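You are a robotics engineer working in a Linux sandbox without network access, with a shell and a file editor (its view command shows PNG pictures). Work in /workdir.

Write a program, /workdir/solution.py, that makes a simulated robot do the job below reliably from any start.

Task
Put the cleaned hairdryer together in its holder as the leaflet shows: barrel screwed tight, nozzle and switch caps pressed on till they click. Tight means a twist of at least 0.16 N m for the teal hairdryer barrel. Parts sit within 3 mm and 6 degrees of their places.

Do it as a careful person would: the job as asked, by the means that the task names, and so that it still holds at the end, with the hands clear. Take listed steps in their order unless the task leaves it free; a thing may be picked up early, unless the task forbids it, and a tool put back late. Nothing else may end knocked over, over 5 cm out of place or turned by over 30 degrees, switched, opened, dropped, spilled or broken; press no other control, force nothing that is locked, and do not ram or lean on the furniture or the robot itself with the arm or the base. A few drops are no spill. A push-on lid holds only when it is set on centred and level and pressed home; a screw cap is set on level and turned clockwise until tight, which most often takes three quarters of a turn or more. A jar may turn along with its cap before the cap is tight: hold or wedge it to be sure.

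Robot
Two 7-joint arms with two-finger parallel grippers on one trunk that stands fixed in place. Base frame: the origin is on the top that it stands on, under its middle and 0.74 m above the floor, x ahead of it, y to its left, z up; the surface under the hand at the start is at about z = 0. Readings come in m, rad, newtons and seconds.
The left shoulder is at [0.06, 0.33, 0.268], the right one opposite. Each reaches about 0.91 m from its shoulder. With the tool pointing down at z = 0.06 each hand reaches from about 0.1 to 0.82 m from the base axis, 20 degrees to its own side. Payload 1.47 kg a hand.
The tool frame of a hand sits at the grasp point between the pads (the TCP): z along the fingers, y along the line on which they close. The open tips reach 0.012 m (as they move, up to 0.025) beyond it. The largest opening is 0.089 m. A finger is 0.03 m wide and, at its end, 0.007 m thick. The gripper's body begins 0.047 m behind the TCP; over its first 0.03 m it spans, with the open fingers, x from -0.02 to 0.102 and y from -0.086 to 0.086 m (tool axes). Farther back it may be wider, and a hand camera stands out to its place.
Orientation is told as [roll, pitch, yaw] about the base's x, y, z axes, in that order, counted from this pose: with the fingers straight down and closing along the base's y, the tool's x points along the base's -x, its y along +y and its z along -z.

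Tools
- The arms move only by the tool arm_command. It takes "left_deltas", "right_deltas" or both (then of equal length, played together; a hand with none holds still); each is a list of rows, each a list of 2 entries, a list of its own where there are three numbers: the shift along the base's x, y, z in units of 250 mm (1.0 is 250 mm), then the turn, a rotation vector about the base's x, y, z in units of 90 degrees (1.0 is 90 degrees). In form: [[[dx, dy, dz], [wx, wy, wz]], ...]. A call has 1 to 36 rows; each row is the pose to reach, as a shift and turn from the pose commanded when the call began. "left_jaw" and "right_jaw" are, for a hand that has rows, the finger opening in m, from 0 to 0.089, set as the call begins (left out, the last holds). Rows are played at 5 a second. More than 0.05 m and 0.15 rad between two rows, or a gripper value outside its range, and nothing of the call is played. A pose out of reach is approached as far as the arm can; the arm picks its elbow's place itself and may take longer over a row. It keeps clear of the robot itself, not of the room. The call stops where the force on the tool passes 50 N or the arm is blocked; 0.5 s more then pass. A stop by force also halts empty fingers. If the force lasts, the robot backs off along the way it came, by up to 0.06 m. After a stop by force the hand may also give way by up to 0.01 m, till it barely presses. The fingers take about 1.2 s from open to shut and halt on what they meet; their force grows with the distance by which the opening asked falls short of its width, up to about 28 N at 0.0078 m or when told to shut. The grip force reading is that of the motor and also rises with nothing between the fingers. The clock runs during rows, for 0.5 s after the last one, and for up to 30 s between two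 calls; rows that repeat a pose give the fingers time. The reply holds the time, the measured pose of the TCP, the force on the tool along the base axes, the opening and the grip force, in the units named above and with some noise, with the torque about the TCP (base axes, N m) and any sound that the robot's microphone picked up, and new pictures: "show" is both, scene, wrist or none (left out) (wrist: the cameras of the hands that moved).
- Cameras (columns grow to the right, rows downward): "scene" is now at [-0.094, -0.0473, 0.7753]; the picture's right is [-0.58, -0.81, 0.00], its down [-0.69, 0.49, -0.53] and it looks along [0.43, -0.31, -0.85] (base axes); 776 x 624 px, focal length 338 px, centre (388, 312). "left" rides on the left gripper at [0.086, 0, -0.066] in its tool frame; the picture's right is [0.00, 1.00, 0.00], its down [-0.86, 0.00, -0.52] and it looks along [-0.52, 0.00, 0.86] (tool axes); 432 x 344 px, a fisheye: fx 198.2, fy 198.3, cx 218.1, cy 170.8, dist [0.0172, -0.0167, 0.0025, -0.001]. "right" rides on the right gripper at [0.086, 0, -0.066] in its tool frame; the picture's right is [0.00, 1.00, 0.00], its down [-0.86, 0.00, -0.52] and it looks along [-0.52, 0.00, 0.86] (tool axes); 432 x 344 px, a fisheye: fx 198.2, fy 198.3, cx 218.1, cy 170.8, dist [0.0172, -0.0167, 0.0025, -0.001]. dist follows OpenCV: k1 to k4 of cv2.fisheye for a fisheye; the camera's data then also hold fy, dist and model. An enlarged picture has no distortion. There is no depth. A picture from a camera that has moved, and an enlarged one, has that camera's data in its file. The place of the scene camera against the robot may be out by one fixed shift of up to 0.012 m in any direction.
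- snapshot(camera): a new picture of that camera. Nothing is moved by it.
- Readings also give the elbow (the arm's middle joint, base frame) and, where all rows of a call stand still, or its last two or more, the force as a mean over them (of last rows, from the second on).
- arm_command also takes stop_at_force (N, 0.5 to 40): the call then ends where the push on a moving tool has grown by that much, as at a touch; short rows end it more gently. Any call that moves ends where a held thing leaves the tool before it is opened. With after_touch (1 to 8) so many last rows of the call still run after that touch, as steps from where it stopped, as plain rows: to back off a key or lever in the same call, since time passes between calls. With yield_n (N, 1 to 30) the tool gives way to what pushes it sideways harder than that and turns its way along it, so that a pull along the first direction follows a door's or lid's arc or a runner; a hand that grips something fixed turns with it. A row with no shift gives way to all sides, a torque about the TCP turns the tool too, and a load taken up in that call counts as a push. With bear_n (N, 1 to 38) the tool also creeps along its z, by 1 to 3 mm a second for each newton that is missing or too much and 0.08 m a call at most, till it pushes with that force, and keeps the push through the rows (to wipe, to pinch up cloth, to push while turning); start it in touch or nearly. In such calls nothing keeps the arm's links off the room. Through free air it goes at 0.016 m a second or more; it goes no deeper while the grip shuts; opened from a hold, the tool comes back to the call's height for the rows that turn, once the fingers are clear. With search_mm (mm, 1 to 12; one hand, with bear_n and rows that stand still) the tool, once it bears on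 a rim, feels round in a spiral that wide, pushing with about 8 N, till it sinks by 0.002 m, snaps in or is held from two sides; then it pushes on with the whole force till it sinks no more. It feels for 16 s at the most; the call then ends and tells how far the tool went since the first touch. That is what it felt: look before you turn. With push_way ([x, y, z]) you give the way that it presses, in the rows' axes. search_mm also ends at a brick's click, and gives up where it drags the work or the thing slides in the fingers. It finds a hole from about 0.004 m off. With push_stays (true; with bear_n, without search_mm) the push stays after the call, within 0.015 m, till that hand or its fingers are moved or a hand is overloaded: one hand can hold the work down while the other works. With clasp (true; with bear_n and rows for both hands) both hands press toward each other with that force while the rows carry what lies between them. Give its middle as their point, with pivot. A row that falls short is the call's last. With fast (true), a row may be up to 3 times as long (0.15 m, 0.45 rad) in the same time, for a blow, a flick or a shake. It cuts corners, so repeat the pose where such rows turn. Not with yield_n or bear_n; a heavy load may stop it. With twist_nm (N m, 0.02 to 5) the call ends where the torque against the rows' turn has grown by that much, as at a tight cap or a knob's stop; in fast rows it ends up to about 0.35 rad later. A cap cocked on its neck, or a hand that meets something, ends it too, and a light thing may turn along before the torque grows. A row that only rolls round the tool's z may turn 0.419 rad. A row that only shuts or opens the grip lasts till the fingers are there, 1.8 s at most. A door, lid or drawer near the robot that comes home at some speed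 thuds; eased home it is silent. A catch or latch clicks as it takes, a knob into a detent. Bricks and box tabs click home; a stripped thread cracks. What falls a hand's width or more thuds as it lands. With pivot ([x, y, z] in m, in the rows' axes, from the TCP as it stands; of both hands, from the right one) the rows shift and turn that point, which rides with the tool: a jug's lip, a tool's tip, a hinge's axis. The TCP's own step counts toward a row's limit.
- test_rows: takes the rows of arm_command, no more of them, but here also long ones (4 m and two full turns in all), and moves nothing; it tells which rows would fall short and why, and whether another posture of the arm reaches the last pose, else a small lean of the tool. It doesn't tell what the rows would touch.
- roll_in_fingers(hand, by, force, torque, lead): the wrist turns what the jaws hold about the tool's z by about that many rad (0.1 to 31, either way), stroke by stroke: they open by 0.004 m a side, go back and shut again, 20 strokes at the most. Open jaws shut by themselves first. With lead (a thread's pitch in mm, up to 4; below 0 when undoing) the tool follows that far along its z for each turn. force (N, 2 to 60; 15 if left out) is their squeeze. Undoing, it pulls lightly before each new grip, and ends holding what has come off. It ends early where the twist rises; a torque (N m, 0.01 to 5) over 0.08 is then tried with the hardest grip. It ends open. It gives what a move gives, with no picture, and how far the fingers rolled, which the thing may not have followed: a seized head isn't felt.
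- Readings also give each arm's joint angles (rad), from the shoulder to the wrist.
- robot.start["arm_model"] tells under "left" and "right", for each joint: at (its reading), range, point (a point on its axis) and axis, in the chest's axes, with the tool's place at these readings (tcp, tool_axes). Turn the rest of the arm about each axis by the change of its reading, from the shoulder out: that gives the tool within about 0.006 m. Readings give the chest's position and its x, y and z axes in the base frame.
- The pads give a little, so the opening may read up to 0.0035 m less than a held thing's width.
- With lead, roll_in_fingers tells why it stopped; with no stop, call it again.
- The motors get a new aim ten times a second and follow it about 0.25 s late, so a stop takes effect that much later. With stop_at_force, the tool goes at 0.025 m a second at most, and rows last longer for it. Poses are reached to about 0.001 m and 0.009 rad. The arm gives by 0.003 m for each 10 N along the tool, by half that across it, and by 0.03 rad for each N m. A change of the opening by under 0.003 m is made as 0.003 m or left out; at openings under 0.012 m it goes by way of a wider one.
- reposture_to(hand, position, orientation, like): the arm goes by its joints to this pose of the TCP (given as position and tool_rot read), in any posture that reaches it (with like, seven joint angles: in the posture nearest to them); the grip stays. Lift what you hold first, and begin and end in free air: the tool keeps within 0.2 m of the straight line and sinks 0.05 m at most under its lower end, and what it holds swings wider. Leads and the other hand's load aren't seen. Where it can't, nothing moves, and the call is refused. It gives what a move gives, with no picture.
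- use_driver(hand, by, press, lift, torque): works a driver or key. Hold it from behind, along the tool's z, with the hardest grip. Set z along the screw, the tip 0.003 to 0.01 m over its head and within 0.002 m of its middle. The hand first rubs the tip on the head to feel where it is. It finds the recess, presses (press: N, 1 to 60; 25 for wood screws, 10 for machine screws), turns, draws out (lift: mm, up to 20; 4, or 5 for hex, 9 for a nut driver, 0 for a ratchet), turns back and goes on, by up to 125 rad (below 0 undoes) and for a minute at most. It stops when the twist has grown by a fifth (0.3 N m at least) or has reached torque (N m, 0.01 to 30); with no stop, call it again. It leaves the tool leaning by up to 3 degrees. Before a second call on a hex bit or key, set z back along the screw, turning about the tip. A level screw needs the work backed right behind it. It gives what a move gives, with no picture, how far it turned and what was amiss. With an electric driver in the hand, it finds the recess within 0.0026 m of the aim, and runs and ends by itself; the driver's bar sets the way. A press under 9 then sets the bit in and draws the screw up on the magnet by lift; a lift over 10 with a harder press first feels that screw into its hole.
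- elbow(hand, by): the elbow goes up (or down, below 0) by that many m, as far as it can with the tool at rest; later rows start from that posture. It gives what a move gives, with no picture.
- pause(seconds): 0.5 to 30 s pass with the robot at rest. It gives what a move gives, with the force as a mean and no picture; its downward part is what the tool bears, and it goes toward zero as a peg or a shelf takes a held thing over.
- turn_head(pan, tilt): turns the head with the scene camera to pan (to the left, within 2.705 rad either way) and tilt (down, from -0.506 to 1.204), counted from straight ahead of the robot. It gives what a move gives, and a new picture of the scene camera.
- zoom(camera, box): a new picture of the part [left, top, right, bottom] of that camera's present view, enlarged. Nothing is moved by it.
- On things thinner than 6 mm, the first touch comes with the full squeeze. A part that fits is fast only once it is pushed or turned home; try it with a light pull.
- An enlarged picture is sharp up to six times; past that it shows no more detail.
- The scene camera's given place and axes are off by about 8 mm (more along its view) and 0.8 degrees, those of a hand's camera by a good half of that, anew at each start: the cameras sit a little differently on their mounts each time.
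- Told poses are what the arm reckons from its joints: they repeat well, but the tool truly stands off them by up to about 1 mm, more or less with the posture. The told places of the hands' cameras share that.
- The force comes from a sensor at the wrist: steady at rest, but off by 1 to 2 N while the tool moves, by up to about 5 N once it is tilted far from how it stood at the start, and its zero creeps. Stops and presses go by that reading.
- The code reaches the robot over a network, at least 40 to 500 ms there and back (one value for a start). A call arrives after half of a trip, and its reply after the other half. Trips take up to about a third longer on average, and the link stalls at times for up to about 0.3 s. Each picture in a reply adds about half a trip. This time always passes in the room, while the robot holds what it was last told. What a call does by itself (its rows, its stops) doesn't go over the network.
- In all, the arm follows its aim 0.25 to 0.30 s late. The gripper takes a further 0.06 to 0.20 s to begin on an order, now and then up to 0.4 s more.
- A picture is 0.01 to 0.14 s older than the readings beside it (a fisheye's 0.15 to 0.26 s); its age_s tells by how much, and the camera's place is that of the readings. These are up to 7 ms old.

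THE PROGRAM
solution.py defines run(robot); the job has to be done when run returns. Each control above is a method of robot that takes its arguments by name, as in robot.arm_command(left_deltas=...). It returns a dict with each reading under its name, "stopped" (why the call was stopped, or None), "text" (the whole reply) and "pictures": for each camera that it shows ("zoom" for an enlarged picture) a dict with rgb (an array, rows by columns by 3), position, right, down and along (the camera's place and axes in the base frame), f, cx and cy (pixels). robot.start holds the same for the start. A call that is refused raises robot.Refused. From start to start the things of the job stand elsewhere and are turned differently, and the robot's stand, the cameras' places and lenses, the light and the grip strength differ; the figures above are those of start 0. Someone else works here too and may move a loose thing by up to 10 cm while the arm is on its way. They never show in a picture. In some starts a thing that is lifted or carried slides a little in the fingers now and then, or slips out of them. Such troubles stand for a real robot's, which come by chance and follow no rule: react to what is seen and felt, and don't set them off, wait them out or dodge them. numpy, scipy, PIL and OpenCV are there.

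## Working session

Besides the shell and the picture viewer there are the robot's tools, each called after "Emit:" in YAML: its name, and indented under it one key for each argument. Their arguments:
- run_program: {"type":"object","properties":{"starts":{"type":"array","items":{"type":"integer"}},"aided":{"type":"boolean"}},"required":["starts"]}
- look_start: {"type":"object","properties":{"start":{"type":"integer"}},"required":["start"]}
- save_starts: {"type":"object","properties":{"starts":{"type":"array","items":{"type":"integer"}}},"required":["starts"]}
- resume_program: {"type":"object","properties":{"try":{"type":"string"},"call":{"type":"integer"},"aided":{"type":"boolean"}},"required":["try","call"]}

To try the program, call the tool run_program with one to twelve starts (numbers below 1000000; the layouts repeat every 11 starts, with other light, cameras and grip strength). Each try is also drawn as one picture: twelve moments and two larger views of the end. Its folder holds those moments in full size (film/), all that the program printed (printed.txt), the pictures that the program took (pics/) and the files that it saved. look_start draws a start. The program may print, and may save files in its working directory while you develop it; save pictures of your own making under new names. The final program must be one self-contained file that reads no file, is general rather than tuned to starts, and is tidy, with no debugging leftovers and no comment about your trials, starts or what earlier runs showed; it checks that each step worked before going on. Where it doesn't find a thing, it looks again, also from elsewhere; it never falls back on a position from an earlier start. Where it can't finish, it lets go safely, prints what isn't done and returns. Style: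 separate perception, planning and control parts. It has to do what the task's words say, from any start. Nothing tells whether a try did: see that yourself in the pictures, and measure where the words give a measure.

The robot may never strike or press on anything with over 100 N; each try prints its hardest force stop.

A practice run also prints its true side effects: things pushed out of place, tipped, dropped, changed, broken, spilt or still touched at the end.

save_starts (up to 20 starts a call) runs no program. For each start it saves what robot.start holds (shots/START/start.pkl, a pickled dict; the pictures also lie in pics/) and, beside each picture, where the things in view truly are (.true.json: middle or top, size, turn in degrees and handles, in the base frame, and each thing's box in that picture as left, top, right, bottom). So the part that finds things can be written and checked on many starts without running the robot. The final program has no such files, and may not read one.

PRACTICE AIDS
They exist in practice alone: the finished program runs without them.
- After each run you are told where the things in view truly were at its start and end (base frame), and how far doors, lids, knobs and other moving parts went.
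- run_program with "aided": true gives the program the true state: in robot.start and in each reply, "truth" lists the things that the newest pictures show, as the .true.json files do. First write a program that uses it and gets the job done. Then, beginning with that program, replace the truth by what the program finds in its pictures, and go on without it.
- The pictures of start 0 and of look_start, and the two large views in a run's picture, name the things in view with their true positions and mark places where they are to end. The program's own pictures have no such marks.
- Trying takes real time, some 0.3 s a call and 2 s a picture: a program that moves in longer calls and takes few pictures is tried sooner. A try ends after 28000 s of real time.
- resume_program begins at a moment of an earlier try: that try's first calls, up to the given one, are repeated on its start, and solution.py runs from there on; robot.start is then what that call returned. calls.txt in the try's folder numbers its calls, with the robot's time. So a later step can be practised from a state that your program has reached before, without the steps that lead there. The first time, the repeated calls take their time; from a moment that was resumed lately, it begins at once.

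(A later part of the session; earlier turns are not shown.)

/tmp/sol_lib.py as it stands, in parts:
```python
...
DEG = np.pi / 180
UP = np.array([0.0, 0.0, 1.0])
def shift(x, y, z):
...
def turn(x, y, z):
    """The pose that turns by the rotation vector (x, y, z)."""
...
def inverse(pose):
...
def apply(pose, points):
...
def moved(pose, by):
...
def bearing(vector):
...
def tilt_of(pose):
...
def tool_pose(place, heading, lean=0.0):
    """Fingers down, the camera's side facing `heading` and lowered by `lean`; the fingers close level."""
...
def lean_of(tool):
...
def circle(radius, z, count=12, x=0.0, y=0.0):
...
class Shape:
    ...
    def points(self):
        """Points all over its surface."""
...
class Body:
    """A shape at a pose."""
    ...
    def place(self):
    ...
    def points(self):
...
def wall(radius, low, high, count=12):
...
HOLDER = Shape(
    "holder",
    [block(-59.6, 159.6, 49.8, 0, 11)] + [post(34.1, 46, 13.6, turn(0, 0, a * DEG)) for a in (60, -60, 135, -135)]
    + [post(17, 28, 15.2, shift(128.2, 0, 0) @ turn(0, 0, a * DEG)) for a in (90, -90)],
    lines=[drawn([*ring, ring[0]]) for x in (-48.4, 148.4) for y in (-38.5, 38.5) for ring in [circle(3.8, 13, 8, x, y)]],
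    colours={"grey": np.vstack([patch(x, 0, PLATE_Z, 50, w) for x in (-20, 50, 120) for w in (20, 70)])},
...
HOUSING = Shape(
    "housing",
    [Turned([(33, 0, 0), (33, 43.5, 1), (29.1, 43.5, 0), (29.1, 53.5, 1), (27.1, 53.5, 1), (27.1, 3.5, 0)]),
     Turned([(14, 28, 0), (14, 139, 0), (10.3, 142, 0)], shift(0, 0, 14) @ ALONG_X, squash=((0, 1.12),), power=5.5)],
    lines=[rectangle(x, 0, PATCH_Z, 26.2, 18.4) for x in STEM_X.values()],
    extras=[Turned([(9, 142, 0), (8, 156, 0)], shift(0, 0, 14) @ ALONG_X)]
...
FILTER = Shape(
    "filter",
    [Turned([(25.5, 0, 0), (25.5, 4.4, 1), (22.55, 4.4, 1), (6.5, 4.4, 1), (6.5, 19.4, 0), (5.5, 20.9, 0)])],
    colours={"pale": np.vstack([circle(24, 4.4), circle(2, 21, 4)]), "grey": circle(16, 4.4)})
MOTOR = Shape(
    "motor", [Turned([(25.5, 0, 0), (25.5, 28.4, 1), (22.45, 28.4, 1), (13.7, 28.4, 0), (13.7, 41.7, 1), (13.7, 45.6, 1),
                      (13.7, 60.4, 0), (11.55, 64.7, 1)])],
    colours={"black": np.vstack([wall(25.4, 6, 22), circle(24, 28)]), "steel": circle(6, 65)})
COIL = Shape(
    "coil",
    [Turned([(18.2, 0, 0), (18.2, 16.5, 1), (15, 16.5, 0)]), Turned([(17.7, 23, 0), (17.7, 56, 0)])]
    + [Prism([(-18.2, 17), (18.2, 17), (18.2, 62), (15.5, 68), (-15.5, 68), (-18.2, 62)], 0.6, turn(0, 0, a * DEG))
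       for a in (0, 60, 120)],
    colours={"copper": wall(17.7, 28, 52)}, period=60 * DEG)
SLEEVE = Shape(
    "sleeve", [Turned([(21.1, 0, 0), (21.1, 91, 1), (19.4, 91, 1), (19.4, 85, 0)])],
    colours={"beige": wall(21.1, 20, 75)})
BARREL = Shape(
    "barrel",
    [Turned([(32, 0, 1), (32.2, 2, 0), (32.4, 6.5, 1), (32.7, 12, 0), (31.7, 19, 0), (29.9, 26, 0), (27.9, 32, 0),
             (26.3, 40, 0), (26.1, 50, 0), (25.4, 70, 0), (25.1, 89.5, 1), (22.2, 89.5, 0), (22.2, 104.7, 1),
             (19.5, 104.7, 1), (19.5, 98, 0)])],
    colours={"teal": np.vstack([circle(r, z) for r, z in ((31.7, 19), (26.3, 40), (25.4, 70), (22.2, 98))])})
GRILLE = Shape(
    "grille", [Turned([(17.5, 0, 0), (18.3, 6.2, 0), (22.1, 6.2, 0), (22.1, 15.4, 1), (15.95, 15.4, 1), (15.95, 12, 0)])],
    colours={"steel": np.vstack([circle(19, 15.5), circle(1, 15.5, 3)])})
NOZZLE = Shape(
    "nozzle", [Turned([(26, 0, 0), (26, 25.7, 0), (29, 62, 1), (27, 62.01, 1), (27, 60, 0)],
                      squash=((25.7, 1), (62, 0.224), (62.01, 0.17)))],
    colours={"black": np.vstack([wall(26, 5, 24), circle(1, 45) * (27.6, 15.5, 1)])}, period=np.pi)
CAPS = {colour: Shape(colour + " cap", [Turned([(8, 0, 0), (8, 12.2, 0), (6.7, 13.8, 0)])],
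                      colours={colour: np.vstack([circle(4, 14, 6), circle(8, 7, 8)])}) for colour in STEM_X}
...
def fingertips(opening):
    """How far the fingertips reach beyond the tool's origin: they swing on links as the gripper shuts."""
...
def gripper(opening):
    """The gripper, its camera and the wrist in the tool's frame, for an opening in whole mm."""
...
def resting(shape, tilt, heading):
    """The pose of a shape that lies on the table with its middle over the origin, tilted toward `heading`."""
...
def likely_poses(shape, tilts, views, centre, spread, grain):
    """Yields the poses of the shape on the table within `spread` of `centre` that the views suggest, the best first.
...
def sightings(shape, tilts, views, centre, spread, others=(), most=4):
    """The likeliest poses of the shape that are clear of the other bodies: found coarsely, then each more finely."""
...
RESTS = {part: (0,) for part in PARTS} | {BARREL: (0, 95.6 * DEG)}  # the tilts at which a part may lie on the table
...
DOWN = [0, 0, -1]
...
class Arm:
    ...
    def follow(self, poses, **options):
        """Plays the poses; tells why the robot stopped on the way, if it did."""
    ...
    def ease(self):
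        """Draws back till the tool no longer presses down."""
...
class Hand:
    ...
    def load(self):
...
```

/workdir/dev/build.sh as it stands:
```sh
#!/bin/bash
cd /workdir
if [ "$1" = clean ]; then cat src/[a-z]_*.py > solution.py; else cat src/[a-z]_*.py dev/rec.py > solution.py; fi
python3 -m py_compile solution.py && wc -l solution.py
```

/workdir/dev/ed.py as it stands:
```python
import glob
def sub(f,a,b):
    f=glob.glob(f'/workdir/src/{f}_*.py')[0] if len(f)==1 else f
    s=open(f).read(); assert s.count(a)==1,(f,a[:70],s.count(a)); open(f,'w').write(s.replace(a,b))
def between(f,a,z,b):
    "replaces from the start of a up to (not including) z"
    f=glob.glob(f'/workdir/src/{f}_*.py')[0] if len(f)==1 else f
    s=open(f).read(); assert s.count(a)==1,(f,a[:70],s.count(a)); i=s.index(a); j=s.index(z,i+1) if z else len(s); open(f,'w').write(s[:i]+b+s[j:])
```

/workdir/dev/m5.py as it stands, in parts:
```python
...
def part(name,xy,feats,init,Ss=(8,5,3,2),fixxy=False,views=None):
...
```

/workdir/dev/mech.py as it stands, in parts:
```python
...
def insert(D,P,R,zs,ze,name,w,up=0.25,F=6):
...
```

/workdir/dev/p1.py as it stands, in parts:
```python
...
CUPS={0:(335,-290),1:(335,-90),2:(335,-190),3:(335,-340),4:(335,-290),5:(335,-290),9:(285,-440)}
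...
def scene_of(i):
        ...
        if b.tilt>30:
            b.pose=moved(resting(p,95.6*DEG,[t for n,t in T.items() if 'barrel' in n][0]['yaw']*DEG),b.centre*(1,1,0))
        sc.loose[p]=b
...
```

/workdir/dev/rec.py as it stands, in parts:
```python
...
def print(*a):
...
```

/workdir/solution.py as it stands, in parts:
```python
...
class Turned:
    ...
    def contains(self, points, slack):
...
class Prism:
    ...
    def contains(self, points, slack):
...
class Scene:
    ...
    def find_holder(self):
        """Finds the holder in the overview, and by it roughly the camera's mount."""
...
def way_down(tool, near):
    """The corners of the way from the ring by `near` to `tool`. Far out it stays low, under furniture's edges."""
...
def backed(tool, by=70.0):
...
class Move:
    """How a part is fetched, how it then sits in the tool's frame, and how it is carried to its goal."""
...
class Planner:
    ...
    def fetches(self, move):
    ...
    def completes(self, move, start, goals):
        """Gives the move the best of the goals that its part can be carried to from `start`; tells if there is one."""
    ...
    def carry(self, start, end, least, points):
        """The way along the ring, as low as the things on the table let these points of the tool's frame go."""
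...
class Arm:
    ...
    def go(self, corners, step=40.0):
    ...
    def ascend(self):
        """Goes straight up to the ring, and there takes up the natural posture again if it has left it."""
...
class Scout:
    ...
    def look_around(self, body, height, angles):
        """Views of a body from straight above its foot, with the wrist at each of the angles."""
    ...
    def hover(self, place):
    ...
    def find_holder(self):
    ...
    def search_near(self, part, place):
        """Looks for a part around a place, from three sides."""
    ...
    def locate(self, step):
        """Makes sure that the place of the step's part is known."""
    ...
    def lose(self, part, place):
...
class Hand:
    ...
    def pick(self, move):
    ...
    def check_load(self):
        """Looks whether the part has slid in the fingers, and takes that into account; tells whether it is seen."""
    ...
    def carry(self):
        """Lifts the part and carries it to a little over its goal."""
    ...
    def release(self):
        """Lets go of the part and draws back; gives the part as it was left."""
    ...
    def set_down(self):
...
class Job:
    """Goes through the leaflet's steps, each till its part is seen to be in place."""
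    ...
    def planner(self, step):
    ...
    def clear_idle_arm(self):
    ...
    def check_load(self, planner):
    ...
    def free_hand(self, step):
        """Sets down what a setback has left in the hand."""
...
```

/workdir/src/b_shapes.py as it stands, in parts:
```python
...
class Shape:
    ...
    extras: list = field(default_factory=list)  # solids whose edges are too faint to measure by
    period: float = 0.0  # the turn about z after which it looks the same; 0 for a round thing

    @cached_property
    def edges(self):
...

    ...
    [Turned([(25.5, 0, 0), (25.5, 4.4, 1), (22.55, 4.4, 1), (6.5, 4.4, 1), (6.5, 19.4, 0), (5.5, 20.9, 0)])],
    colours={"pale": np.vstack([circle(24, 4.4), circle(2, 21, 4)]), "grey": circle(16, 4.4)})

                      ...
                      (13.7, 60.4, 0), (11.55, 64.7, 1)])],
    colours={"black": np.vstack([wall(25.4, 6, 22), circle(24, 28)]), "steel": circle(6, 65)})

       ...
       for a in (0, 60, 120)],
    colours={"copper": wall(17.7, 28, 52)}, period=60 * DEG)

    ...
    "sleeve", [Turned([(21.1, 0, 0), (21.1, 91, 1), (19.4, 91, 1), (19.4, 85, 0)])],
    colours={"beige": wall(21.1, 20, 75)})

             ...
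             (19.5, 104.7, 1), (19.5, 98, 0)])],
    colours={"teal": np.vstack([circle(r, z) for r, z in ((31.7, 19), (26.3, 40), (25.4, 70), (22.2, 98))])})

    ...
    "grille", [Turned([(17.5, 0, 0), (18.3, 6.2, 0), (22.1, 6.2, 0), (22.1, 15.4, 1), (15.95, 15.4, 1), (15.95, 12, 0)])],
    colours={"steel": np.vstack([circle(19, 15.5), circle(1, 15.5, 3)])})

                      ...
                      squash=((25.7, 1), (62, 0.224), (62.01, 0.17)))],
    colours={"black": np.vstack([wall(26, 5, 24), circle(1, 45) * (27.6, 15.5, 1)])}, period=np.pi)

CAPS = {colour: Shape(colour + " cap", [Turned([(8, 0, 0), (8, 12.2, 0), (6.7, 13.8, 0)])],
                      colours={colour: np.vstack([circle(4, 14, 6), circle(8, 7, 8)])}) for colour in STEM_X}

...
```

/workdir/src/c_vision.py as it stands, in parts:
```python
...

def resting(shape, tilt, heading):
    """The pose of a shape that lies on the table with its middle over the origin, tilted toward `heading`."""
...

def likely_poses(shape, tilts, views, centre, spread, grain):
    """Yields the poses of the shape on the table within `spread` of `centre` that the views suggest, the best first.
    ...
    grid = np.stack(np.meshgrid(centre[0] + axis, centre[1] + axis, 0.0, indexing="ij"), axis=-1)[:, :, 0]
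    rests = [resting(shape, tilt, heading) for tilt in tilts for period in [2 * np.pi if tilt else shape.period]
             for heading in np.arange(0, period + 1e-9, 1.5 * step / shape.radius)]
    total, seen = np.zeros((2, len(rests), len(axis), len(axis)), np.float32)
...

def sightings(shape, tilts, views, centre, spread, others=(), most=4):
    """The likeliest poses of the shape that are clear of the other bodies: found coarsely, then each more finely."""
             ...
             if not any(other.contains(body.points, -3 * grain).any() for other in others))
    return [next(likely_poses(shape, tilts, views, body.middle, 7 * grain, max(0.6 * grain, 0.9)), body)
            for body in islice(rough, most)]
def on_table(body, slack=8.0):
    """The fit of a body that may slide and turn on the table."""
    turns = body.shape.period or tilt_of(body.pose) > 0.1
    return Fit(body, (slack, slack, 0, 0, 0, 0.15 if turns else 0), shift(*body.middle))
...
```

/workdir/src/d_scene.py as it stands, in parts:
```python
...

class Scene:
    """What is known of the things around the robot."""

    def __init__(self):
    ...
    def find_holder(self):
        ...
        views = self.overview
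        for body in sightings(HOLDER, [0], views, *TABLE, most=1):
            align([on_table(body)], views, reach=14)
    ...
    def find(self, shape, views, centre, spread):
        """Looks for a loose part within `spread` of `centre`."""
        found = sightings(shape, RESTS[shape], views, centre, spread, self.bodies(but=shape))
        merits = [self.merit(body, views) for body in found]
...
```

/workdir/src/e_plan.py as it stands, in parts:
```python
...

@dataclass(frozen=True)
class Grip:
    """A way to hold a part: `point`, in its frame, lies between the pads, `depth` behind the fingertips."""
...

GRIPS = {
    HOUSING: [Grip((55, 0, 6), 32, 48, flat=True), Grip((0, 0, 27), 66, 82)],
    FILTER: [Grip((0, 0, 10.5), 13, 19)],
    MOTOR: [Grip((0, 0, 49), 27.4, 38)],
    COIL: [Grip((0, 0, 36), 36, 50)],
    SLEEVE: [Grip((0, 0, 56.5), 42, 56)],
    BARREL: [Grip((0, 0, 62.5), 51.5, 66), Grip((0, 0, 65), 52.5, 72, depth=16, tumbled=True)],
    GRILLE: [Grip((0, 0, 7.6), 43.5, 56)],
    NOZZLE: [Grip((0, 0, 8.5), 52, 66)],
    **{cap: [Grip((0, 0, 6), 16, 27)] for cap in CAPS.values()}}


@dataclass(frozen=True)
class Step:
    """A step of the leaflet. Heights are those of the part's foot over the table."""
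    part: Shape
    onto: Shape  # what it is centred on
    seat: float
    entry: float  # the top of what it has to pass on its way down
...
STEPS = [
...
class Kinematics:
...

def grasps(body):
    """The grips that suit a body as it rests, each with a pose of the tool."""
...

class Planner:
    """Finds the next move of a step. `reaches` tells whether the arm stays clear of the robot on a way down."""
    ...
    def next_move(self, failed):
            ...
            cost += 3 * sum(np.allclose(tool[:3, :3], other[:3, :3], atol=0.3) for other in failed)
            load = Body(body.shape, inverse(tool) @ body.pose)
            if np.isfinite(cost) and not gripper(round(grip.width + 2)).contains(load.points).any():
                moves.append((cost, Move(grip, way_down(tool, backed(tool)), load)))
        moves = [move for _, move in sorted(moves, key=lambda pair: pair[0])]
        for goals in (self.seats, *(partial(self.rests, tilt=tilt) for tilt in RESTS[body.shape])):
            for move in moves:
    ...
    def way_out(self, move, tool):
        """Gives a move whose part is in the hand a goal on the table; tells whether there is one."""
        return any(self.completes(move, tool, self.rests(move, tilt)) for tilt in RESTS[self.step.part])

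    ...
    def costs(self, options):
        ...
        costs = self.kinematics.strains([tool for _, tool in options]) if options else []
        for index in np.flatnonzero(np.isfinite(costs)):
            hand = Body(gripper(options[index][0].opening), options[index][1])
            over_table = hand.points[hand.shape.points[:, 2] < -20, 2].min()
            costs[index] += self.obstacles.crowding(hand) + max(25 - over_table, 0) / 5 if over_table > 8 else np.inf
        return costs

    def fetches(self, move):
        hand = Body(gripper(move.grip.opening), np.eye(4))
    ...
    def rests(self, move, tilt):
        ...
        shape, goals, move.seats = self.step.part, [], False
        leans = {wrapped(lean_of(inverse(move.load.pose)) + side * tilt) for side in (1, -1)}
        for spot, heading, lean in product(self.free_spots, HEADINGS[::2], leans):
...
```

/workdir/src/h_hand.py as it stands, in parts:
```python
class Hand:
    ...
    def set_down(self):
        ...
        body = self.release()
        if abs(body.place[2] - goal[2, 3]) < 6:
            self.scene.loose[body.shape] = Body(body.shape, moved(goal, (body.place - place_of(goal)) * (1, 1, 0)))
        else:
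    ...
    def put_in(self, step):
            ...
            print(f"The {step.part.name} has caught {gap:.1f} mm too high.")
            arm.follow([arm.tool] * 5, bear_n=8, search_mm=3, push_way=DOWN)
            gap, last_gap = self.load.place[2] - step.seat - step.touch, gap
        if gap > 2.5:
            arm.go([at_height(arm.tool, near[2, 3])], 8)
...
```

```bash
cd /workdir && for r in 12 14 16; do echo "== $r"; N=200 W=200 dev/lg.sh 024_start$r 0 999 | grep -i "in hand\|left the\|Setback\|slid\|caught\|REPOST\|NOT F" | awk '/in hand/{split($0,a,"change"); gsub(/[\[\]]/," ",a[2]); split(a[2],v," "); if (sqrt(v[1]^2+v[2]^2+v[3]^2)<1.0) next} {print}'; done; grep -h "seated" runs/024_start1[245]/dev.txt | sed -E 's/  +/ /g' | cut -d' ' -f3- | paste - - -; grep -h "laid .* [24] \[" runs/024_start1[245]/dev.txt | awk '{print $3,$(NF-2),$NF}' | sort | paste - - - - - -
```

```text
== 12
207 in hand coil share 0.55 change [-2.1 0.06 2.05] [-0.01 -8.46 0.]
207 ## The coil has slid by 2.9 mm and 8 degrees in the fingers.
212 ## The coil has caught 17.0 mm too high.
213 ## The coil has caught 15.1 mm too high.
268 in hand barrel share 0.93 change [-0.74 0.31 -0.9] [0.03 -1.37 -0.]
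344 in hand grille share 0.88 change [0.21 -0.02 5.3] [0. -0.25 -0.]
344 ## The grille has slid by 5.3 mm and 0 degrees in the fingers.
== 14
190 ## The sleeve has caught 5.2 mm too high.
194 in hand sleeve share 0.92 change [-0.08 -0.19 5.32] [0.07 -0.44 -0.]
194 ## The sleeve has slid by 5.3 mm and 0 degrees in the fingers.
198 ## The sleeve has caught 38.3 mm too high.
266 in hand barrel share 0.88 change [0.2 0.37 3.74] [0.01 -0.25 -0.]
266 ## The barrel has slid by 3.8 mm and 0 degrees in the fingers.
== 16
89 cmd {} [137.9 -580.2 73.6] F [-0.4 -0.3 0.0] T [0.04 -0.06 0.01] w 0.0 q7 0.81 [row 12 : the held thing left the tool; 
89 ## Setback: the part has slipped out of the fingers.
114 in hand housing share 0.88 change [0.43 -0.13 2.13] [0.02 3.28 -0.]
114 ## The housing has slid by 2.2 mm and 3 degrees in the fingers.
366 cmd {} [250.2 -568.7 150.1] F [0.7 -0.8 0.4] T [0.11 0.1 0.01] w 0.0128 q7 0.319 [heard: thud stopped in row 24 : the held thing left the tool; 
366 ## Setback: the part has slipped out of the fingers.
380 NOT FOUND nozzle
419 NOT FOUND nozzle
458 NOT FOUND nozzle
housing True [ 0.55 -0.31 0.2 ] tilt 0.4	filter True [0.87 0.11 0.76] tilt 0.1	motor True [0.45 0.6 0.65] tilt 0.2
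coil True [ 1.59 0.04 -0.48] tilt 0.1	sleeve True [ 0.68 -1.14 0.05] tilt 0.1	barrel True [ 0.79 -0.2 0.22] tilt 0.2
grille True [ 0.5 -0.66 -0.05] tilt 0.4	nozzle True [-0.21 0.25 -0.16] tilt 0.3	red cap True [-0.19 -0.58 -0.82] tilt 0.2
blue cap True [ 0.15 -0.66 -0.43] tilt 0.3	housing True [ 0.8 -0.27 0.05] tilt 0.2	filter True [-0.17 0.13 1.45] tilt 0.7
motor True [ 0.37 -0.51 0.81] tilt 0.1	coil True [ 0.56 -0.38 0.2 ] tilt 0.3	sleeve True [-1.26 -0.1 0.4 ] tilt 0.0
barrel True [1.41 0.18 0.41] tilt 0.4	grille True [ 0.6 -0.07 0.4 ] tilt 0.2	nozzle True [-0.15 0.74 0.28] tilt 0.1
red cap True [0.19 0.4 0.27] tilt 0.2	blue cap True [0.15 0.02 0.12] tilt 0.2	housing True [-0.17 -0.56 0.03] tilt 0.3
filter True [0.44 0.12 1.04] tilt 0.2	motor True [ 0.12 -0.39 0.77] tilt 0.2	coil True [-0.63 0.08 -0.12] tilt 0.3
sleeve True [0.87 0.53 0.27] tilt 0.2	barrel True [0.75 0.53 0.62] tilt 0.6	grille True [0.75 0.02 0.14] tilt 0.2
nozzle True [-0.16 -0.12 0.57] tilt 0.2	red cap True [ 0.49 -0.66 -0.45] tilt 0.4	blue cap True [ 0.63 -0.35 -0.54] tilt 0.4
barrel 0.87 0.62	barrel 0.89 0.65	barrel 0.92 0.64	blue 0.75 0.80	blue 0.83 0.76	blue 0.89 0.74
coil 0.64 0.52	coil 0.69 0.53	coil 0.80 0.56	filter 0.77 0.23	filter 0.87 0.18	filter 0.93 0.25
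grille 0.96 0.72	grille 0.98 0.65	grille 0.98 0.72	housing 0.85 0.69	housing 0.91 0.64	housing 0.93 0.67
motor 0.85 0.60	motor 0.90 0.57	motor 0.90 0.66	nozzle 0.70 0.79	nozzle 0.80 0.64	nozzle 0.84 0.75
red 0.81 0.75	red 0.89 0.73	red 0.97 0.70	sleeve 0.86 0.86	sleeve 0.87 0.86	sleeve 0.91 0.92
```

```bash
cd /workdir && N=200 W=200 dev/lg.sh 024_start12 198 222; N=200 W=200 dev/lg.sh 024_start14 183 204;  cat > dev/tr.py <<'E'
import pickle,sys,glob,numpy as np
L=pickle.load(open(glob.glob(f'/workdir/runs/{sys.argv[1]}*')[0]+'/rec.pkl','rb')); last=None; key=sys.argv[2]
for i,(n,a,r) in enumerate(L):
    if not isinstance(r,dict): continue
    if 'right_position' in r: p=(np.array(r['right_position'])*1000).round(1); tm=r['time']
    if int(sys.argv[3])<=i<=int(sys.argv[4]) and r.get('pictures'):
        for t in r.get('truth') or []:
            if key in t['name'] and t!=last: last=t; print(i,tm,p,(np.array(t['centre'])*1000).round(),'yaw',t['yaw'],'tilt',t['tilt'],t['foot_top_z'])
E
python3 dev/tr.py 024_start12 coil 190 225; python3 dev/tr.py 024_start14 sleeve 180 210;  python3 dev/tr.py 024_start16 housing 60 125; python3 dev/tr.py 024_start16 nozzle 355 400
```

```text
198 laid coil 1 [428.99 90.85 34.] tilt 0 share 0.79 c 0.70
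202 laid coil 1 [428.77 91.23 34.] tilt 0 share 0.78 c 0.55
203 cmd {right_jaw: 0.0} [429.1 90.8 60.3] F [0.0 0.0 0.6] T [0.06 -0.02 0.02] w 0.0364 q7 -1.693 []
207 in hand coil share 0.55 change [-2.1 0.06 2.05] [-0.01 -8.46 0.]
207 ## The coil has slid by 2.9 mm and 8 degrees in the fingers.
212 cmd {stop_at_force: 6} [334.4 -89.4 151.3] F [0.1 0.0 -0.1] T [-0.02 0.0 0.02] w 0.0355 q7 0.204 [row 3 : TOUCH; 
212 ## The coil has caught 17.0 mm too high.
213 cmd {bear_n: 8 search_mm: 3} [332.8 -90.1 149.4] F [1.8 -0.5 8.1] T [-0.15 -0.04 0.02] w 0.0355 q7 0.223 [the right tool went since the first touch: [-0.0016 -0.0005 -0.0018]]
213 ## The coil has caught 15.1 mm too high.
214 cmd {bear_n: 8 search_mm: 3} [331.7 -91.3 134.9] F [-0.2 -0.1 1.3] T [-0.03 0.01 0.01] w 0.0355 q7 0.206 [the right tool went since the first touch: [-0.0018 -0.0012 -0.0143] stopped in row 5 : it
215 cmd {stop_at_force: 3} [333.7 -91.4 135.4] F [-0.3 0.1 -0.8] T [-0.05 0.0 0.01] w 0.0355 q7 0.204 []
222 laid coil 2 [337.37 -89.99 105.52] tilt 0 share 0.64 c 0.52
222 seated coil True [1.59 0.04 -0.48] tilt 0.1
222 ## The coil is in its place.
184 in hand sleeve share 0.94 change [0.13 -0.16 0.14] [-0.02 0.02 -0.]
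189 cmd {stop_at_force: 6} [335.2 -339.9 135.8] F [-0.7 -0.2 -0.9] T [0.03 -0.11 0.0] w 0.0403 q7 -0.288 []
190 cmd {stop_at_force: 6} [335.7 -340. 135.3] F [-1.2 -0.3 -0.1] T [0.07 -0.1 0.0] w 0.0403 q7 -0.288 [row 3 : TOUCH; 
190 ## The sleeve has caught 5.2 mm too high.
191 cmd {bear_n: 8 search_mm: 3} [333.4 -340.2 135.2] F [0.3 -3.2 8.4] T [-0.16 -0.12 0.0] w 0.0403 q7 -0.246 [the right tool went since the first touch: [-0.0028 -0.0002 0.0]]
194 in hand sleeve share 0.92 change [-0.08 -0.19 5.32] [0.07 -0.44 -0.]
194 ## The sleeve has slid by 5.3 mm and 0 degrees in the fingers.
198 cmd {stop_at_force: 6} [334.9 -339.8 173.7] F [-0.6 -0.1 -0.9] T [0.03 -0.1 -0.01] w 0.0403 q7 -0.269 [row 26 : TOUCH; 
198 ## The sleeve has caught 38.3 mm too high.
199 cmd {bear_n: 8 search_mm: 3} [333.1 -340.6 135.3] F [-0.1 -1.4 8.8] T [0.02 -0.14 -0.01] w 0.0403 q7 -0.241 [the right tool went since the first touch: [-0.0025 -0.0004 -0.0001]]
200 cmd {stop_at_force: 3} [332.4 -339.2 135.3] F [-0.5 -0.1 0.2] T [0.03 -0.11 -0.01] w 0.0403 q7 -0.243 [row 4 : TOUCH; 
190 356.4 [336.3 -89.5 125. ] [428.  91.  34.] yaw -71.0 tilt 0 [0.0, 0.068]
207 391.8 [335.4 -89.7 161.2] [336. -89. 132.] yaw 144.0 tilt 0 [0.098, 0.166]
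220 431.9 [335.6 -90.  180.5] [338. -90. 106.] yaw 144.0 tilt 0 [0.072, 0.14]
180 311.4 [ 389.5 -630.    80.6] [ 390. -631.   46.] yaw -179.0 tilt 0 [0.0, 0.091]
182 313.5 [ 389.4 -630.    80.6] [ 390. -631.   46.] yaw -180.0 tilt 0 [0.0, 0.091]
184 319.4 [ 335.5 -340.1  234.9] [ 336. -340.  200.] yaw -135.0 tilt 1 [0.154, 0.246]
194 355.6 [ 333.9 -339.9  234.6] [ 335. -340.  195.] yaw -136.0 tilt 0 [0.149, 0.24]
205 393.1 [ 333.6 -339.1  181. ] [ 334. -340.   95.] yaw -135.0 tilt 0 [0.05, 0.141]
61 147.9 [ 227.5 -349.5  103.5] [ 193. -263.   27.] yaw 87.0 tilt 0 [0.0, 0.054]
67 158.9 [ 195.8 -327.9   47.8] [ 192. -263.   27.] yaw 88.0 tilt 0 [0.0, 0.054]
70 169.4 [  72.1 -617.8   69.5] [ 125. -579.   48.] yaw 30.0 tilt 1 [0.02, 0.076]
80 189.3 [ 103.4 -595.   269.8] [ 127. -582.   27.] yaw 30.0 tilt 0 [0.0, 0.054]
88 203.2 [ 119.9 -587.2   30.2] [ 127. -583.   27.] yaw 30.0 tilt 0 [0.0, 0.054]
93 213.4 [  51.3 -629.6  269.8] [  69. -570.   27.] yaw 41.0 tilt 0 [0.0, 0.054]
114 253.1 [ 334.2 -290.    97.1] [ 335. -350.   73.] yaw -89.0 tilt 4 [0.039, 0.108]
124 273.0 [ 334.4 -290.1  105.3] [ 335. -351.   39.] yaw -89.0 tilt 0 [0.012, 0.066]
357 792.2 [ 546.2 -618.7  123.2] [ 537. -601.   31.] yaw -36.0 tilt 0 [0.0, 0.062]
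370 817.6 [ 155.7 -613.7  269.5] [ 186. -580.   20.] yaw -55.0 tilt 119 [-0.018, 0.058]
```

```bash
cd /workdir/dev && cat > /tmp/ed3.py <<'E'
import sys; sys.path.insert(0,'/workdir/dev')
from ed import *
sub('b','''0 for a round thing
''','''0 for a round thing
    rests: tuple = ((0, 0),)  # how it may lie on a flat top: its tilt, and its turn about its own z, in degrees
''')
sub('b','''"grey": circle(16, 4.4)})''','''"grey": circle(16, 4.4)},
    rests=((0, 0), (140.5, 0)))''')
sub('b','''"steel": circle(6, 65)})''','''"steel": circle(6, 65)},
    rests=((0, 0), (90, 0), (110, 0)))''')
sub('b','''period=60 * DEG)''','''period=60 * DEG, rests=((0, 0), (90, 0), (90, 30)))''')
sub('b','''wall(21.1, 20, 75)})''','''wall(21.1, 20, 75)}, rests=((0, 0), (90, 0)))''')
sub('b','''(22.2, 98))])})''','''(22.2, 98))])},
    rests=((0, 0), (95.6, 0)))''')
sub('b','''circle(1, 15.5, 3)])})''','''circle(1, 15.5, 3)])}, rests=((0, 0), (90, 0), (180, 0)))''')
sub('b','''(27.6, 15.5, 1)])}, period=np.pi)''','''(27.6, 15.5, 1)])}, period=np.pi,
    rests=((0, 0), (118.2, 90), (90, 90)))''')
sub('b','''circle(8, 7, 8)])}) for colour''','''circle(8, 7, 8)])},
                      rests=((0, 0), (90, 0), (180, 0))) for colour''')
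between('c','def resting(','def likely_poses','''def resting(shape, rest, heading):
    """The pose of a shape that lies on the table with its middle over the origin, tilted toward `heading`."""
    tilt, spin = np.multiply(rest, DEG)
    pose = turn(0, 0, heading) @ turn(0, tilt, 0) @ turn(0, 0, spin) @ shift(*-shape.middle)
    return moved(pose, UP * -(apply(pose, shape.points)[:, 2].min() if tilt else pose[2, 3]))


''')
sub('c','def likely_poses(shape, tilts,','def likely_poses(shape, rests,')
sub('c','''    rests = [resting(shape, tilt, heading) for tilt in tilts for period in [2 * np.pi if tilt else shape.period]
''','''    rests = [resting(shape, rest, heading) for rest in rests for period in [2 * np.pi if rest[0] % 180 else shape.period]
''')
sub('c','def sightings(shape, tilts,','def sightings(shape, rests,')
sub('c','likely_poses(shape, tilts, views, centre','likely_poses(shape, rests, views, centre')
sub('c','likely_poses(shape, tilts, views, body','likely_poses(shape, rests, views, body')
sub('c','or tilt_of(body.pose) > 0.1','or np.sin(tilt_of(body.pose)) > 0.1')
between('d','RESTS =','\n\nclass Scene','')
sub('d','RESTS[shape]','shape.rests')
sub('d','sightings(HOLDER, [0],','sightings(HOLDER, HOLDER.rests,')
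between('e','GRIPS = {','@dataclass(frozen=True)\nclass Step','''GRIPS = {
    HOUSING: [Grip((55, 0, 6), 32, 48, flat=True), Grip((0, 0, 27), 66, 82)],
    FILTER: [Grip((0, 0, 10.5), 13, 19), Grip((0, 0, 2.2), 51, 66, depth=7, tumbled=True)],
    MOTOR: [Grip((0, 0, 49), 27.4, 38), Grip((0, 0, 50), 27.4, 44, depth=7, tumbled=True)],
    COIL: [Grip((0, 0, 36), 36, 50), Grip((0, 0, 42), 36, 54, depth=9, tumbled=True)],
    SLEEVE: [Grip((0, 0, 56.5), 42, 56), Grip((0, 0, 55), 42, 60, depth=11, tumbled=True)],
    BARREL: [Grip((0, 0, 62.5), 51.5, 66), Grip((0, 0, 65), 52.5, 72, depth=16, tumbled=True)],
    GRILLE: [Grip((0, 0, 7.6), 43.5, 56), Grip((0, 0, 10), 43.5, 60, depth=4, tumbled=True)],
    NOZZLE: [Grip((0, 0, 8.5), 52, 66), Grip((0, 0, 16), 52, 72, depth=7, tumbled=True)],
    **{cap: [Grip((0, 0, 6), 16, 27), Grip((0, 0, 7), 16, 30, depth=4.5, tumbled=True)] for cap in CAPS.values()}}

# The tilts in degrees, the best first, at which a part may be let go on the table. From a small one it drops upright.
RELEASES = {
    HOUSING: (0,), FILTER: (0, 25, 50, 140.5), MOTOR: (0, 20, 110), COIL: (0, 90), SLEEVE: (0, 90), BARREL: (0, 95.6),
    GRILLE: (0, 25, 50, 90, 180), NOZZLE: (0, 12, 25, 118.2), **{cap: (0, 15, 30, 90, 115, 180) for cap in CAPS.values()}}


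''')
between('e','def grasps(body):','class Planner','''def lowest_tip(tool, grip):
    return apply(tool, [(x, 0, fingertips(grip.width)) for x in (-15, 15)])[:, 2].min()


def grasps(body):
    """The grips that suit a body as it rests, each with a pose of the tool. The pads stay off what it rests on."""
    tumbled, lying = tilt_of(body.pose) > 0.5, abs(body.pose[2, 2]) < np.cos(0.5)
    floor = body.points[:, 2].min() + 2.2
    for grip in GRIPS[body.shape]:
        headings = bearing(body.pose[:3, 2 if lying else 0]) + (HEADINGS[::12] if lying or grip.flat else HEADINGS)
        for heading, lean in product(headings, LEANS if grip.tumbled == tumbled else []):
            for aside in (0, -9, 9) if tumbled else [np.clip(14 * np.sin(lean), -6, 6)]:
                tool = tool_pose(apply(body.pose, grip.point), heading, lean)
                tool = tool @ shift(-aside, 0, grip.depth - fingertips(grip.width))
                lift = max(floor - lowest_tip(tool, grip), 0)
                if not tumbled or lift <= grip.depth:
                    yield grip, moved(tool, UP * lift)


''')
sub('e','''(partial(self.rests, tilt=tilt) for tilt in RESTS[body.shape])''','''(partial(self.rests, tilt=tilt) for tilt in RELEASES[body.shape])''')
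sub('e','for tilt in RESTS[self.step.part])','for tilt in RELEASES[self.step.part])')
sub('e','+ side * tilt) for side','+ side * tilt * DEG) for side')
between('e','        for index in np.flatnonzero(np.isfinite(costs)):','        return costs','''        for index in np.flatnonzero(np.isfinite(costs)):
            grip, tool = options[index]
            hand = Body(gripper(grip.opening), tool)
            over_table = hand.points[hand.shape.points[:, 2] < -20, 2].min()
            fits = over_table > 8 and lowest_tip(tool, grip) > 0.5
            costs[index] += self.obstacles.crowding(hand) + max(25 - over_table, 0) / 5 if fits else np.inf
''')
sub('e','''            load = Body(body.shape, inverse(tool) @ body.pose)
''','''            load = Body(body.shape, inverse(tool) @ body.pose)
            cost += grip.tumbled * abs(apply(load.pose, grip.point)[0]) / 3
''')
sub('h','''        if abs(body.place[2] - goal[2, 3]) < 6:
''','''        if abs(body.place[2] - goal[2, 3]) < 6 and any(abs(tilt_of(goal) / DEG - tilt) < 3 for tilt, _ in body.shape.rests):
''')
sub('h','''            arm.follow([arm.tool] * 5, bear_n=8, search_mm=3, push_way=DOWN)
''','''            arm.follow([arm.tool] * 5, bear_n=8, search_mm=3, push_way=DOWN)
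            arm.ease()
''')
sub('/workdir/dev/p1.py','resting(p,95.6*DEG,','resting(p,(95.6,0),')
E
python3 /tmp/ed3.py; cat > p4.py <<'E'
# offline: can each part be got upright from each rest?
from p1 import *
i=1; sc,T=scene_of(i); sc.fixed[HOLDER]=Body(HOLDER,shift(*CUPS[i],0)@turn(0,0,-np.pi/2)); sc.loose={}
K=Kinematics(pickle.load(open(f'/workdir/shots/{i}/start.pkl','rb')))
st=STEPS[int(sys.argv[1])]; sc.fixed[HOUSING]=Body(HOUSING,seat_of(STEPS[0],sc))
for s in STEPS[1:int(sys.argv[1])]: sc.fixed[s.part]=Body(s.part,seat_of(s,sc))
for rest in st.part.rests[1:]:
  for h in (0,90,180):
    sc.loose[st.part]=Body(st.part,moved(resting(st.part,rest,h*DEG),(380,-400,0))); out=[]; t=time.time()
    for n in range(5):
        m=Planner(sc,st,K,lambda w:True).next_move([])
        if not m: out.append('NONE'); break
        if m.seats: out.append('seat'); break
        tl=tilt_of(m.goal)/DEG; out.append('l%.0f>%.0f x%.0f tw%.0f>%.0f tilt%.0f'%(lean_of(m.fetch[-1])/DEG,lean_of(m.tool)/DEG,apply(m.load.pose,m.grip.point)[0],ring_place(m.fetch[-1])[1]/DEG,ring_place(m.tool)[1]/DEG,tl))
        r=(0,0) if tl<60 else min(st.part.rests,key=lambda r:abs(r[0]-tl))
        sc.loose[st.part]=Body(st.part,moved(resting(st.part,r,bearing(m.goal[:3,2])),Body(st.part,m.goal).middle*(1,1,0)))
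    print(st.part.name,rest,h,' | '.join(out),'%.0fs'%(time.time()-t))
    if rest[0]==180: break
E
nproc; for i in 1 2 3 4 5 6 7 8; do OMP_NUM_THREADS=1 python3 p4.py $i > /tmp/p$i.txt 2>&1 & done; wait; cat /tmp/p[1-8].txt | cut -c1-200
```

```text
2
filter (140.5, 0) 0 l35>-56 x0 tw9>123 tilt50 | seat 3s
filter (140.5, 0) 90 l35>-56 x-0 tw77>123 tilt50 | seat 3s
filter (140.5, 0) 180 l-0>-0 x-0 tw12>-86 tilt140 | l35>-56 x0 tw71>123 tilt50 | seat 4s
motor (90, 0) 0 l35>-55 x0 tw8>123 tilt0 | seat 3s
motor (90, 0) 90 l35>-55 x-0 tw73>123 tilt0 | seat 3s
motor (90, 0) 180 l-0>-20 x0 tw13>-103 tilt110 | l-55>55 x-2 tw-120>6 tilt0 | seat 4s
motor (110, 0) 0 l35>-55 x0 tw8>122 tilt20 | seat 2s
motor (110, 0) 90 l-55>55 x-2 tw-117>6 tilt0 | seat 2s
motor (110, 0) 180 l-0>0 x9 tw13>-91 tilt110 | l-55>55 x-2 tw-120>6 tilt0 | seat 2s
coil (90, 0) 0 l35>-55 x0 tw8>122 tilt0 | seat 3s
coil (90, 0) 90 l35>-55 x-0 tw75>122 tilt0 | seat 3s
coil (90, 0) 180 l-0>-0 x0 tw13>-88 tilt90 | l35>-55 x0 tw69>128 tilt0 | seat 3s
coil (90, 30) 0 l35>-55 x0 tw8>122 tilt0 | seat 2s
coil (90, 30) 90 l35>-55 x0 tw75>122 tilt0 | seat 2s
coil (90, 30) 180 l-0>-0 x0 tw13>-88 tilt90 | l35>-55 x0 tw69>128 tilt0 | seat 2s
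sleeve (90, 0) 0 l35>-55 x0 tw8>122 tilt0 | seat 3s
sleeve (90, 0) 90 l35>-55 x-0 tw75>122 tilt0 | seat 3s
sleeve (90, 0) 180 l-0>-0 x0 tw13>-88 tilt90 | l35>-55 x-0 tw69>122 tilt0 | seat 4s
barrel (95.6, 0) 0 l35>-61 x0 tw8>123 tilt0 | seat 3s
barrel (95.6, 0) 90 l35>-61 x-0 tw75>123 tilt0 | seat 4s
barrel (95.6, 0) 180 l-0>-0 x-0 tw13>-89 tilt96 | l35>-61 x-0 tw69>129 tilt0 | seat 4s
grille (90, 0) 0 l35>-55 x-9 tw8>122 tilt0 | seat 3s
grille (90, 0) 90 l35>-55 x-9 tw74>122 tilt0 | seat 4s
grille (90, 0) 180 l-0>40 x0 tw12>-63 tilt50 | seat 3s
grille (180, 0) 0 l-0>-0 x0 tw-3>3 tilt180 | l-0>-0 x0 tw3>3 tilt180 | l-0>-0 x0 tw3>3 tilt180 | l-0>-0 x0 tw3>3 tilt180 | l-0>-0 x0 tw3>3 tilt180 12s
nozzle (118.2, 90) 0 l45>-61 x0 tw8>124 tilt12 | seat 3s
nozzle (118.2, 90) 90 l45>-61 x0 tw72>124 tilt12 | seat 4s
nozzle (118.2, 90) 180 l-0>-0 x-0 tw12>-85 tilt118 | l45>-61 x0 tw68>124 tilt12 | seat 4s
nozzle (90, 90) 0 l25>-53 x0 tw10>122 tilt12 | seat 2s
nozzle (90, 90) 90 l25>-53 x0 tw85>122 tilt12 | seat 2s
nozzle (90, 90) 180 l-0>-28 x0 tw12>109 tilt118 | l45>-61 x-0 tw-63>124 tilt12 | seat 1s
red cap (90, 0) 0 l-0>-60 x-9 tw12>124 tilt30 | seat 6s
red cap (90, 0) 90 l-0>-60 x-9 tw101>124 tilt30 | seat 7s
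red cap (90, 0) 180 l15>15 x1 tw10>-77 tilt90 | l-0>-60 x-9 tw92>124 tilt30 | seat 4s
red cap (180, 0) 0 l-55>10 x-11 tw132>-78 tilt115 | l-0>-60 x-9 tw92>124 tilt30 | seat 9s
```

```bash
cd /workdir/dev && cat > exp1.py <<'E'

# ---- experiment: tumble parts, find them, stand them up again
def _truth(job,part):
    r=job.arm.robot.snapshot(camera='right'); key=part.name.replace(' cap',' switch cap')
    return ([t for t in r.get('truth') or [] if key in t['name']] or [None])[0]
def _tumble(job,step,tilt,high):
    part=step.part; body=job.scene.loose[part]; job.arm.ascend(); pl=job.planner(step); opts=list(grasps(body)); C=pl.costs(opts)
    for k in np.argsort(C):
        grip,tool=opts[k]
        if not np.isfinite(C[k]) or abs(lean_of(tool))<(tilt-62.5)*DEG: continue
        m=Move(grip,way_down(tool,backed(tool)),Body(part,inverse(tool)@body.pose))
        if gripper(round(grip.width+2)).contains(m.load.points).any(): continue
        for h in high:
            goals=[(moved(g,UP*h),c) for g,c in pl.rests(m,tilt)]
            if pl.completes(m,tool,goals) and pl.fetches(m):
                job.hand.pick(m); job.hand.carry(); job.arm.go([m.tool],10); b=job.hand.release(); job.scout.lose(part,b.middle); _note('TUMBLED',part.name,tilt,h); return b.middle
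    _note('no tumble',part.name)
def _exp(job):
    job.clear_idle_arm(); job.scout.find_holder(); v=_VARIANT(job); _note('variant',v)
    for step in _STEPS:
        part=step.part; at=None
        for _ in range(3):
            try: at=_tumble(job,step,*((90,(2,12,25)) if v==0 else (116,(12,25,45)))); break
            except Setback as e: _note('setback',e); job.free_hand(step); job.scout.locate(step)
        if at is None: continue
        for n in range(5):
            try:
                job.free_hand(step)
                if part not in job.scene.loose:
                    ok=job.scout.search_near(part,job.scout.last_seen[part]); job.scout.hover(job.scout.last_seen[part]); t=_truth(job,part)
                    b=job.scene.loose.get(part); _note('FOUND',part.name,b and (b.middle,round(tilt_of(b.pose)/DEG),round(bearing(b.pose[:3,2])/DEG)),'TRUTH',t and (t['centre'],t['tilt'],t['yaw']))
                    if t and t['tilt']>20:
                        c=np.array(t['centre'])*1000; job.scout.hover(c); job.scout.look_around(Body(part,shift(*(c-part.middle))),130,[-1.5,1.5]); _note('LOOKED')
                    if not ok or (t and abs(t['tilt']-tilt_of(b.pose)/DEG)>25):
                        if t: job.scene.loose[part]=Body(part,shift(*(np.array(t['centre'])*1000-part.middle)))
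                        break
                if tilt_of(job.scene.loose[part].pose)<0.1: break
                job.arm.ascend(); pl=job.planner(step); m=pl.next_move([])
                if not m: break
                job.hand.pick(m); job.hand.carry(); job.check_load(pl); job.hand.set_down(); t=_truth(job,part); _note('SET',round(tilt_of(m.goal)/DEG),'TRUTH',t and (t['centre'],t['tilt'],t['yaw']))
            except Setback as e: _note('setback',e)
_STEPS=[STEPS[i] for i in (1,2,3,4,6,7,8,9)]
_VARIANT=lambda job: 0 if job.scene.fixed[HOLDER].place[1]>-150 else 1
Job.run=_exp
Planner.seats=lambda s,m: []
E
cd ..; dev/build.sh; cat dev/exp1.py >> solution.py
```

```text
1866 solution.py
```

Emit:
run_program:
  starts: [23,13]
  aided: true

```text
start 23: the program ran to its end; ended at 1188 s after 650 calls; force stops 1, the hardest at 50 N; side effects: dryer heater on the floor; picture: runs/025_start23/film.png
truly, at the start (base frame, m): teal hairdryer housing middle [0.184, -0.118, 0.027], turned 84.0 degrees; white lint filter middle [0.183, 0.034, 0.011], turned 46.0 degrees; hairdryer fan motor middle [0.09, 0.05, 0.033], turned -105.0 degrees; copper heater coil middle [0.428, 0.091, 0.034], turned -71.0 degrees; beige mica sleeve middle [0.442, -0.237, 0.046], turned -10.0 degrees; steel front grille middle [0.442, -0.04, 0.008], turned 113.0 degrees; teal hairdryer barrel middle [0.36, -0.339, 0.028], turned 168.0 degrees; black hairdryer nozzle middle [0.242, -0.401, 0.031], turned -59.0 degrees; red switch cap middle [0.274, 0.1, 0.007], turned -94.0 degrees; blue switch cap middle [0.321, 0.15, 0.007], turned 134.0 degrees; leaflet middle [0.586, -0.097, 0.133], turned -90.0 degrees; empty tissue box middle [0.71, -0.1, 0.441], turned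 94.0 degrees; pink gift box lid flap middle [0.315, 0.223, 0.002], turned to 0.0 degrees (shut 90.0, open 0.0); pink gift box left lid wing middle [0.421, 0.321, 0.002], turned to 0.0 degrees (shut 90.0, open 0.0); pink gift box lid middle [0.315, 0.324, 0.002], turned to 0.0 degrees (shut 90.0, open 0.0)
truly, at the end (base frame, m): teal hairdryer housing middle [0.184, -0.118, 0.027], turned 84.0 degrees; white lint filter middle [0.378, -0.52, 0.011], turned -40.0 degrees; hairdryer fan motor middle [0.193, -0.552, 0.033], turned 135.0 degrees; copper heater coil middle [0.144, -0.409, -0.721], turned 15.0 degrees; beige mica sleeve middle [0.146, -0.648, 0.046], turned -75.0 degrees; steel front grille middle [0.442, -0.04, 0.008], turned 113.0 degrees; teal hairdryer barrel middle [0.36, -0.339, 0.028], turned 168.0 degrees; black hairdryer nozzle middle [0.322, -0.488, 0.031], turned 9.0 degrees; red switch cap middle [0.247, -0.649, 0.007], turned -106.0 degrees; blue switch cap middle [0.321, 0.15, 0.007], turned 134.0 degrees; pink gift box right side middle [0.199, 0.542, 0.002], turned to 0.0 degrees (shut 90.0, open 0.0); pink gift box right front ear middle [0.199, 0.654, 0.002], turned to -0.0 degrees (shut 90.0, open 0.0); pink gift box right back ear middle [0.199, 0.431, 0.002], turned to 0.0 degrees (shut 90.0, open 0.0); pink gift box middle [0.315, 0.542, 0.002], turned -180.0 degrees; pink gift box front wall middle [0.315, 0.653, 0.002], turned to -0.0 degrees (shut 90.0, open 0.0); pink gift box back wall middle [0.315, 0.43, 0.002], turned to -0.0 degrees (shut 90.0, open 0.0)
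truly, parts that move: pink gift box lid flap turns from 90 (shut) to 0 (open) degrees: 0 at the start, 0 to 0 on the way, 0 at the end; pink gift box left lid wing turns from 90 (shut) to 0 (open) degrees: 0 at the start, 0 to 0 on the way, 0 at the end; pink gift box lid turns from 90 (shut) to 0 (open) degrees: 0 at the start, 0 to 0 on the way, 0 at the end; pink gift box right back ear turns from 90 (shut) to 0 (open) degrees: 0 at the start, 0 to 0 on the way, 0 at the end; pink gift box front wall turns from 90 (shut) to 0 (open) degrees: -0 at the start, -0 to -0 on the way, -0 at the end; pink gift box back wall turns from 90 (shut) to 0 (open) degrees: -0 at the start, -0 to -0 on the way, -0 at the end; pink gift box right lid wing turns from 90 (shut) to 0 (open) degrees: 0 at the start, 0 to 0 on the way, 0 at the end; pink gift box left side turns from 90 (shut) to 0 (open) degrees: 0 at the start, 0 to 0 on the way, 0 at the end
Not done: housing, filter, motor, coil, sleeve, barrel, grille, nozzle, red cap, blue cap.
cpu 332 s, calls 650

start 13: the program ran to its end; ended at 573 s after 292 calls; force stops 1, the hardest at 50 N; side effects: none; picture: runs/025_start13/film.png
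truly, at the start (base frame, m): teal hairdryer housing middle [0.138, -0.192, 0.027], turned 156.0 degrees; white lint filter middle [0.416, -0.086, 0.011], turned 64.0 degrees; hairdryer fan motor middle [0.201, -0.063, 0.033], turned -71.0 degrees; copper heater coil middle [0.43, 0.015, 0.034], turned -116.0 degrees; beige mica sleeve middle [0.377, -0.494, 0.046], turned 55.0 degrees; steel front grille middle [0.428, -0.354, 0.008], turned -32.0 degrees; teal hairdryer barrel middle [0.29, -0.461, 0.053], turned -103.0 degrees; black hairdryer nozzle middle [0.224, -0.35, 0.031], turned 174.0 degrees; red switch cap middle [0.16, 0.061, 0.007], turned 63.0 degrees; blue switch cap middle [0.278, -0.043, 0.007], turned -51.0 degrees; leaflet middle [0.592, -0.22, 0.133], turned -90.0 degrees; empty tissue box middle [0.71, -0.2, 0.441], turned 94.0 degrees; pink gift box lid flap middle [0.315, 0.123, 0.002], turned to 0.0 degrees (shut 90.0, open 0.0); desk bell button middle [0.7, 0.15, 0.463], slid to -0.0 (shut 0.0, open 0.006); pink gift box left lid wing middle [0.421, 0.221, 0.002], turned to 0.0 degrees (shut 90.0, open 0.0); pink gift box lid middle [0.315, 0.224, 0.002], turned to 0.0 degrees (shut 90.0, open 0.0)
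truly, at the end (base frame, m): 
truly, parts that move: pink gift box lid flap turns from 90 (shut) to 0 (open) degrees: 0 at the start, 0 to 0 on the way, 0 at the end; desk bell button slides from 0 (shut) to 6 (open) mm: -0 at the start, -0 to -0 on the way, -0 at the end; pink gift box left lid wing turns from 90 (shut) to 0 (open) degrees: 0 at the start, 0 to 0 on the way, 0 at the end; pink gift box lid turns from 90 (shut) to 0 (open) degrees: 0 at the start, 0 to 0 on the way, 0 at the end; pink gift box right side turns from 90 (shut) to 0 (open) degrees: 0 at the start, 0 to 0 on the way, 0 at the end; pink gift box wall top turns from 90 (shut) to 0 (open) degrees: -0 at the start, -0 to -0 on the way, -0 at the end; pink gift box inner wall turns from 90 (shut) to 0 (open) degrees: -0 at the start, -0 to -0 on the way, -0 at the end; pink gift box front wall turns from 90 (shut) to 0 (open) degrees: -0 at the start, -0 to -0 on the way, -0 at the end
Not done: housing, filter, motor, coil, sleeve, barrel, grille, nozzle, red cap, blue cap.
cpu 245 s, calls 292
```

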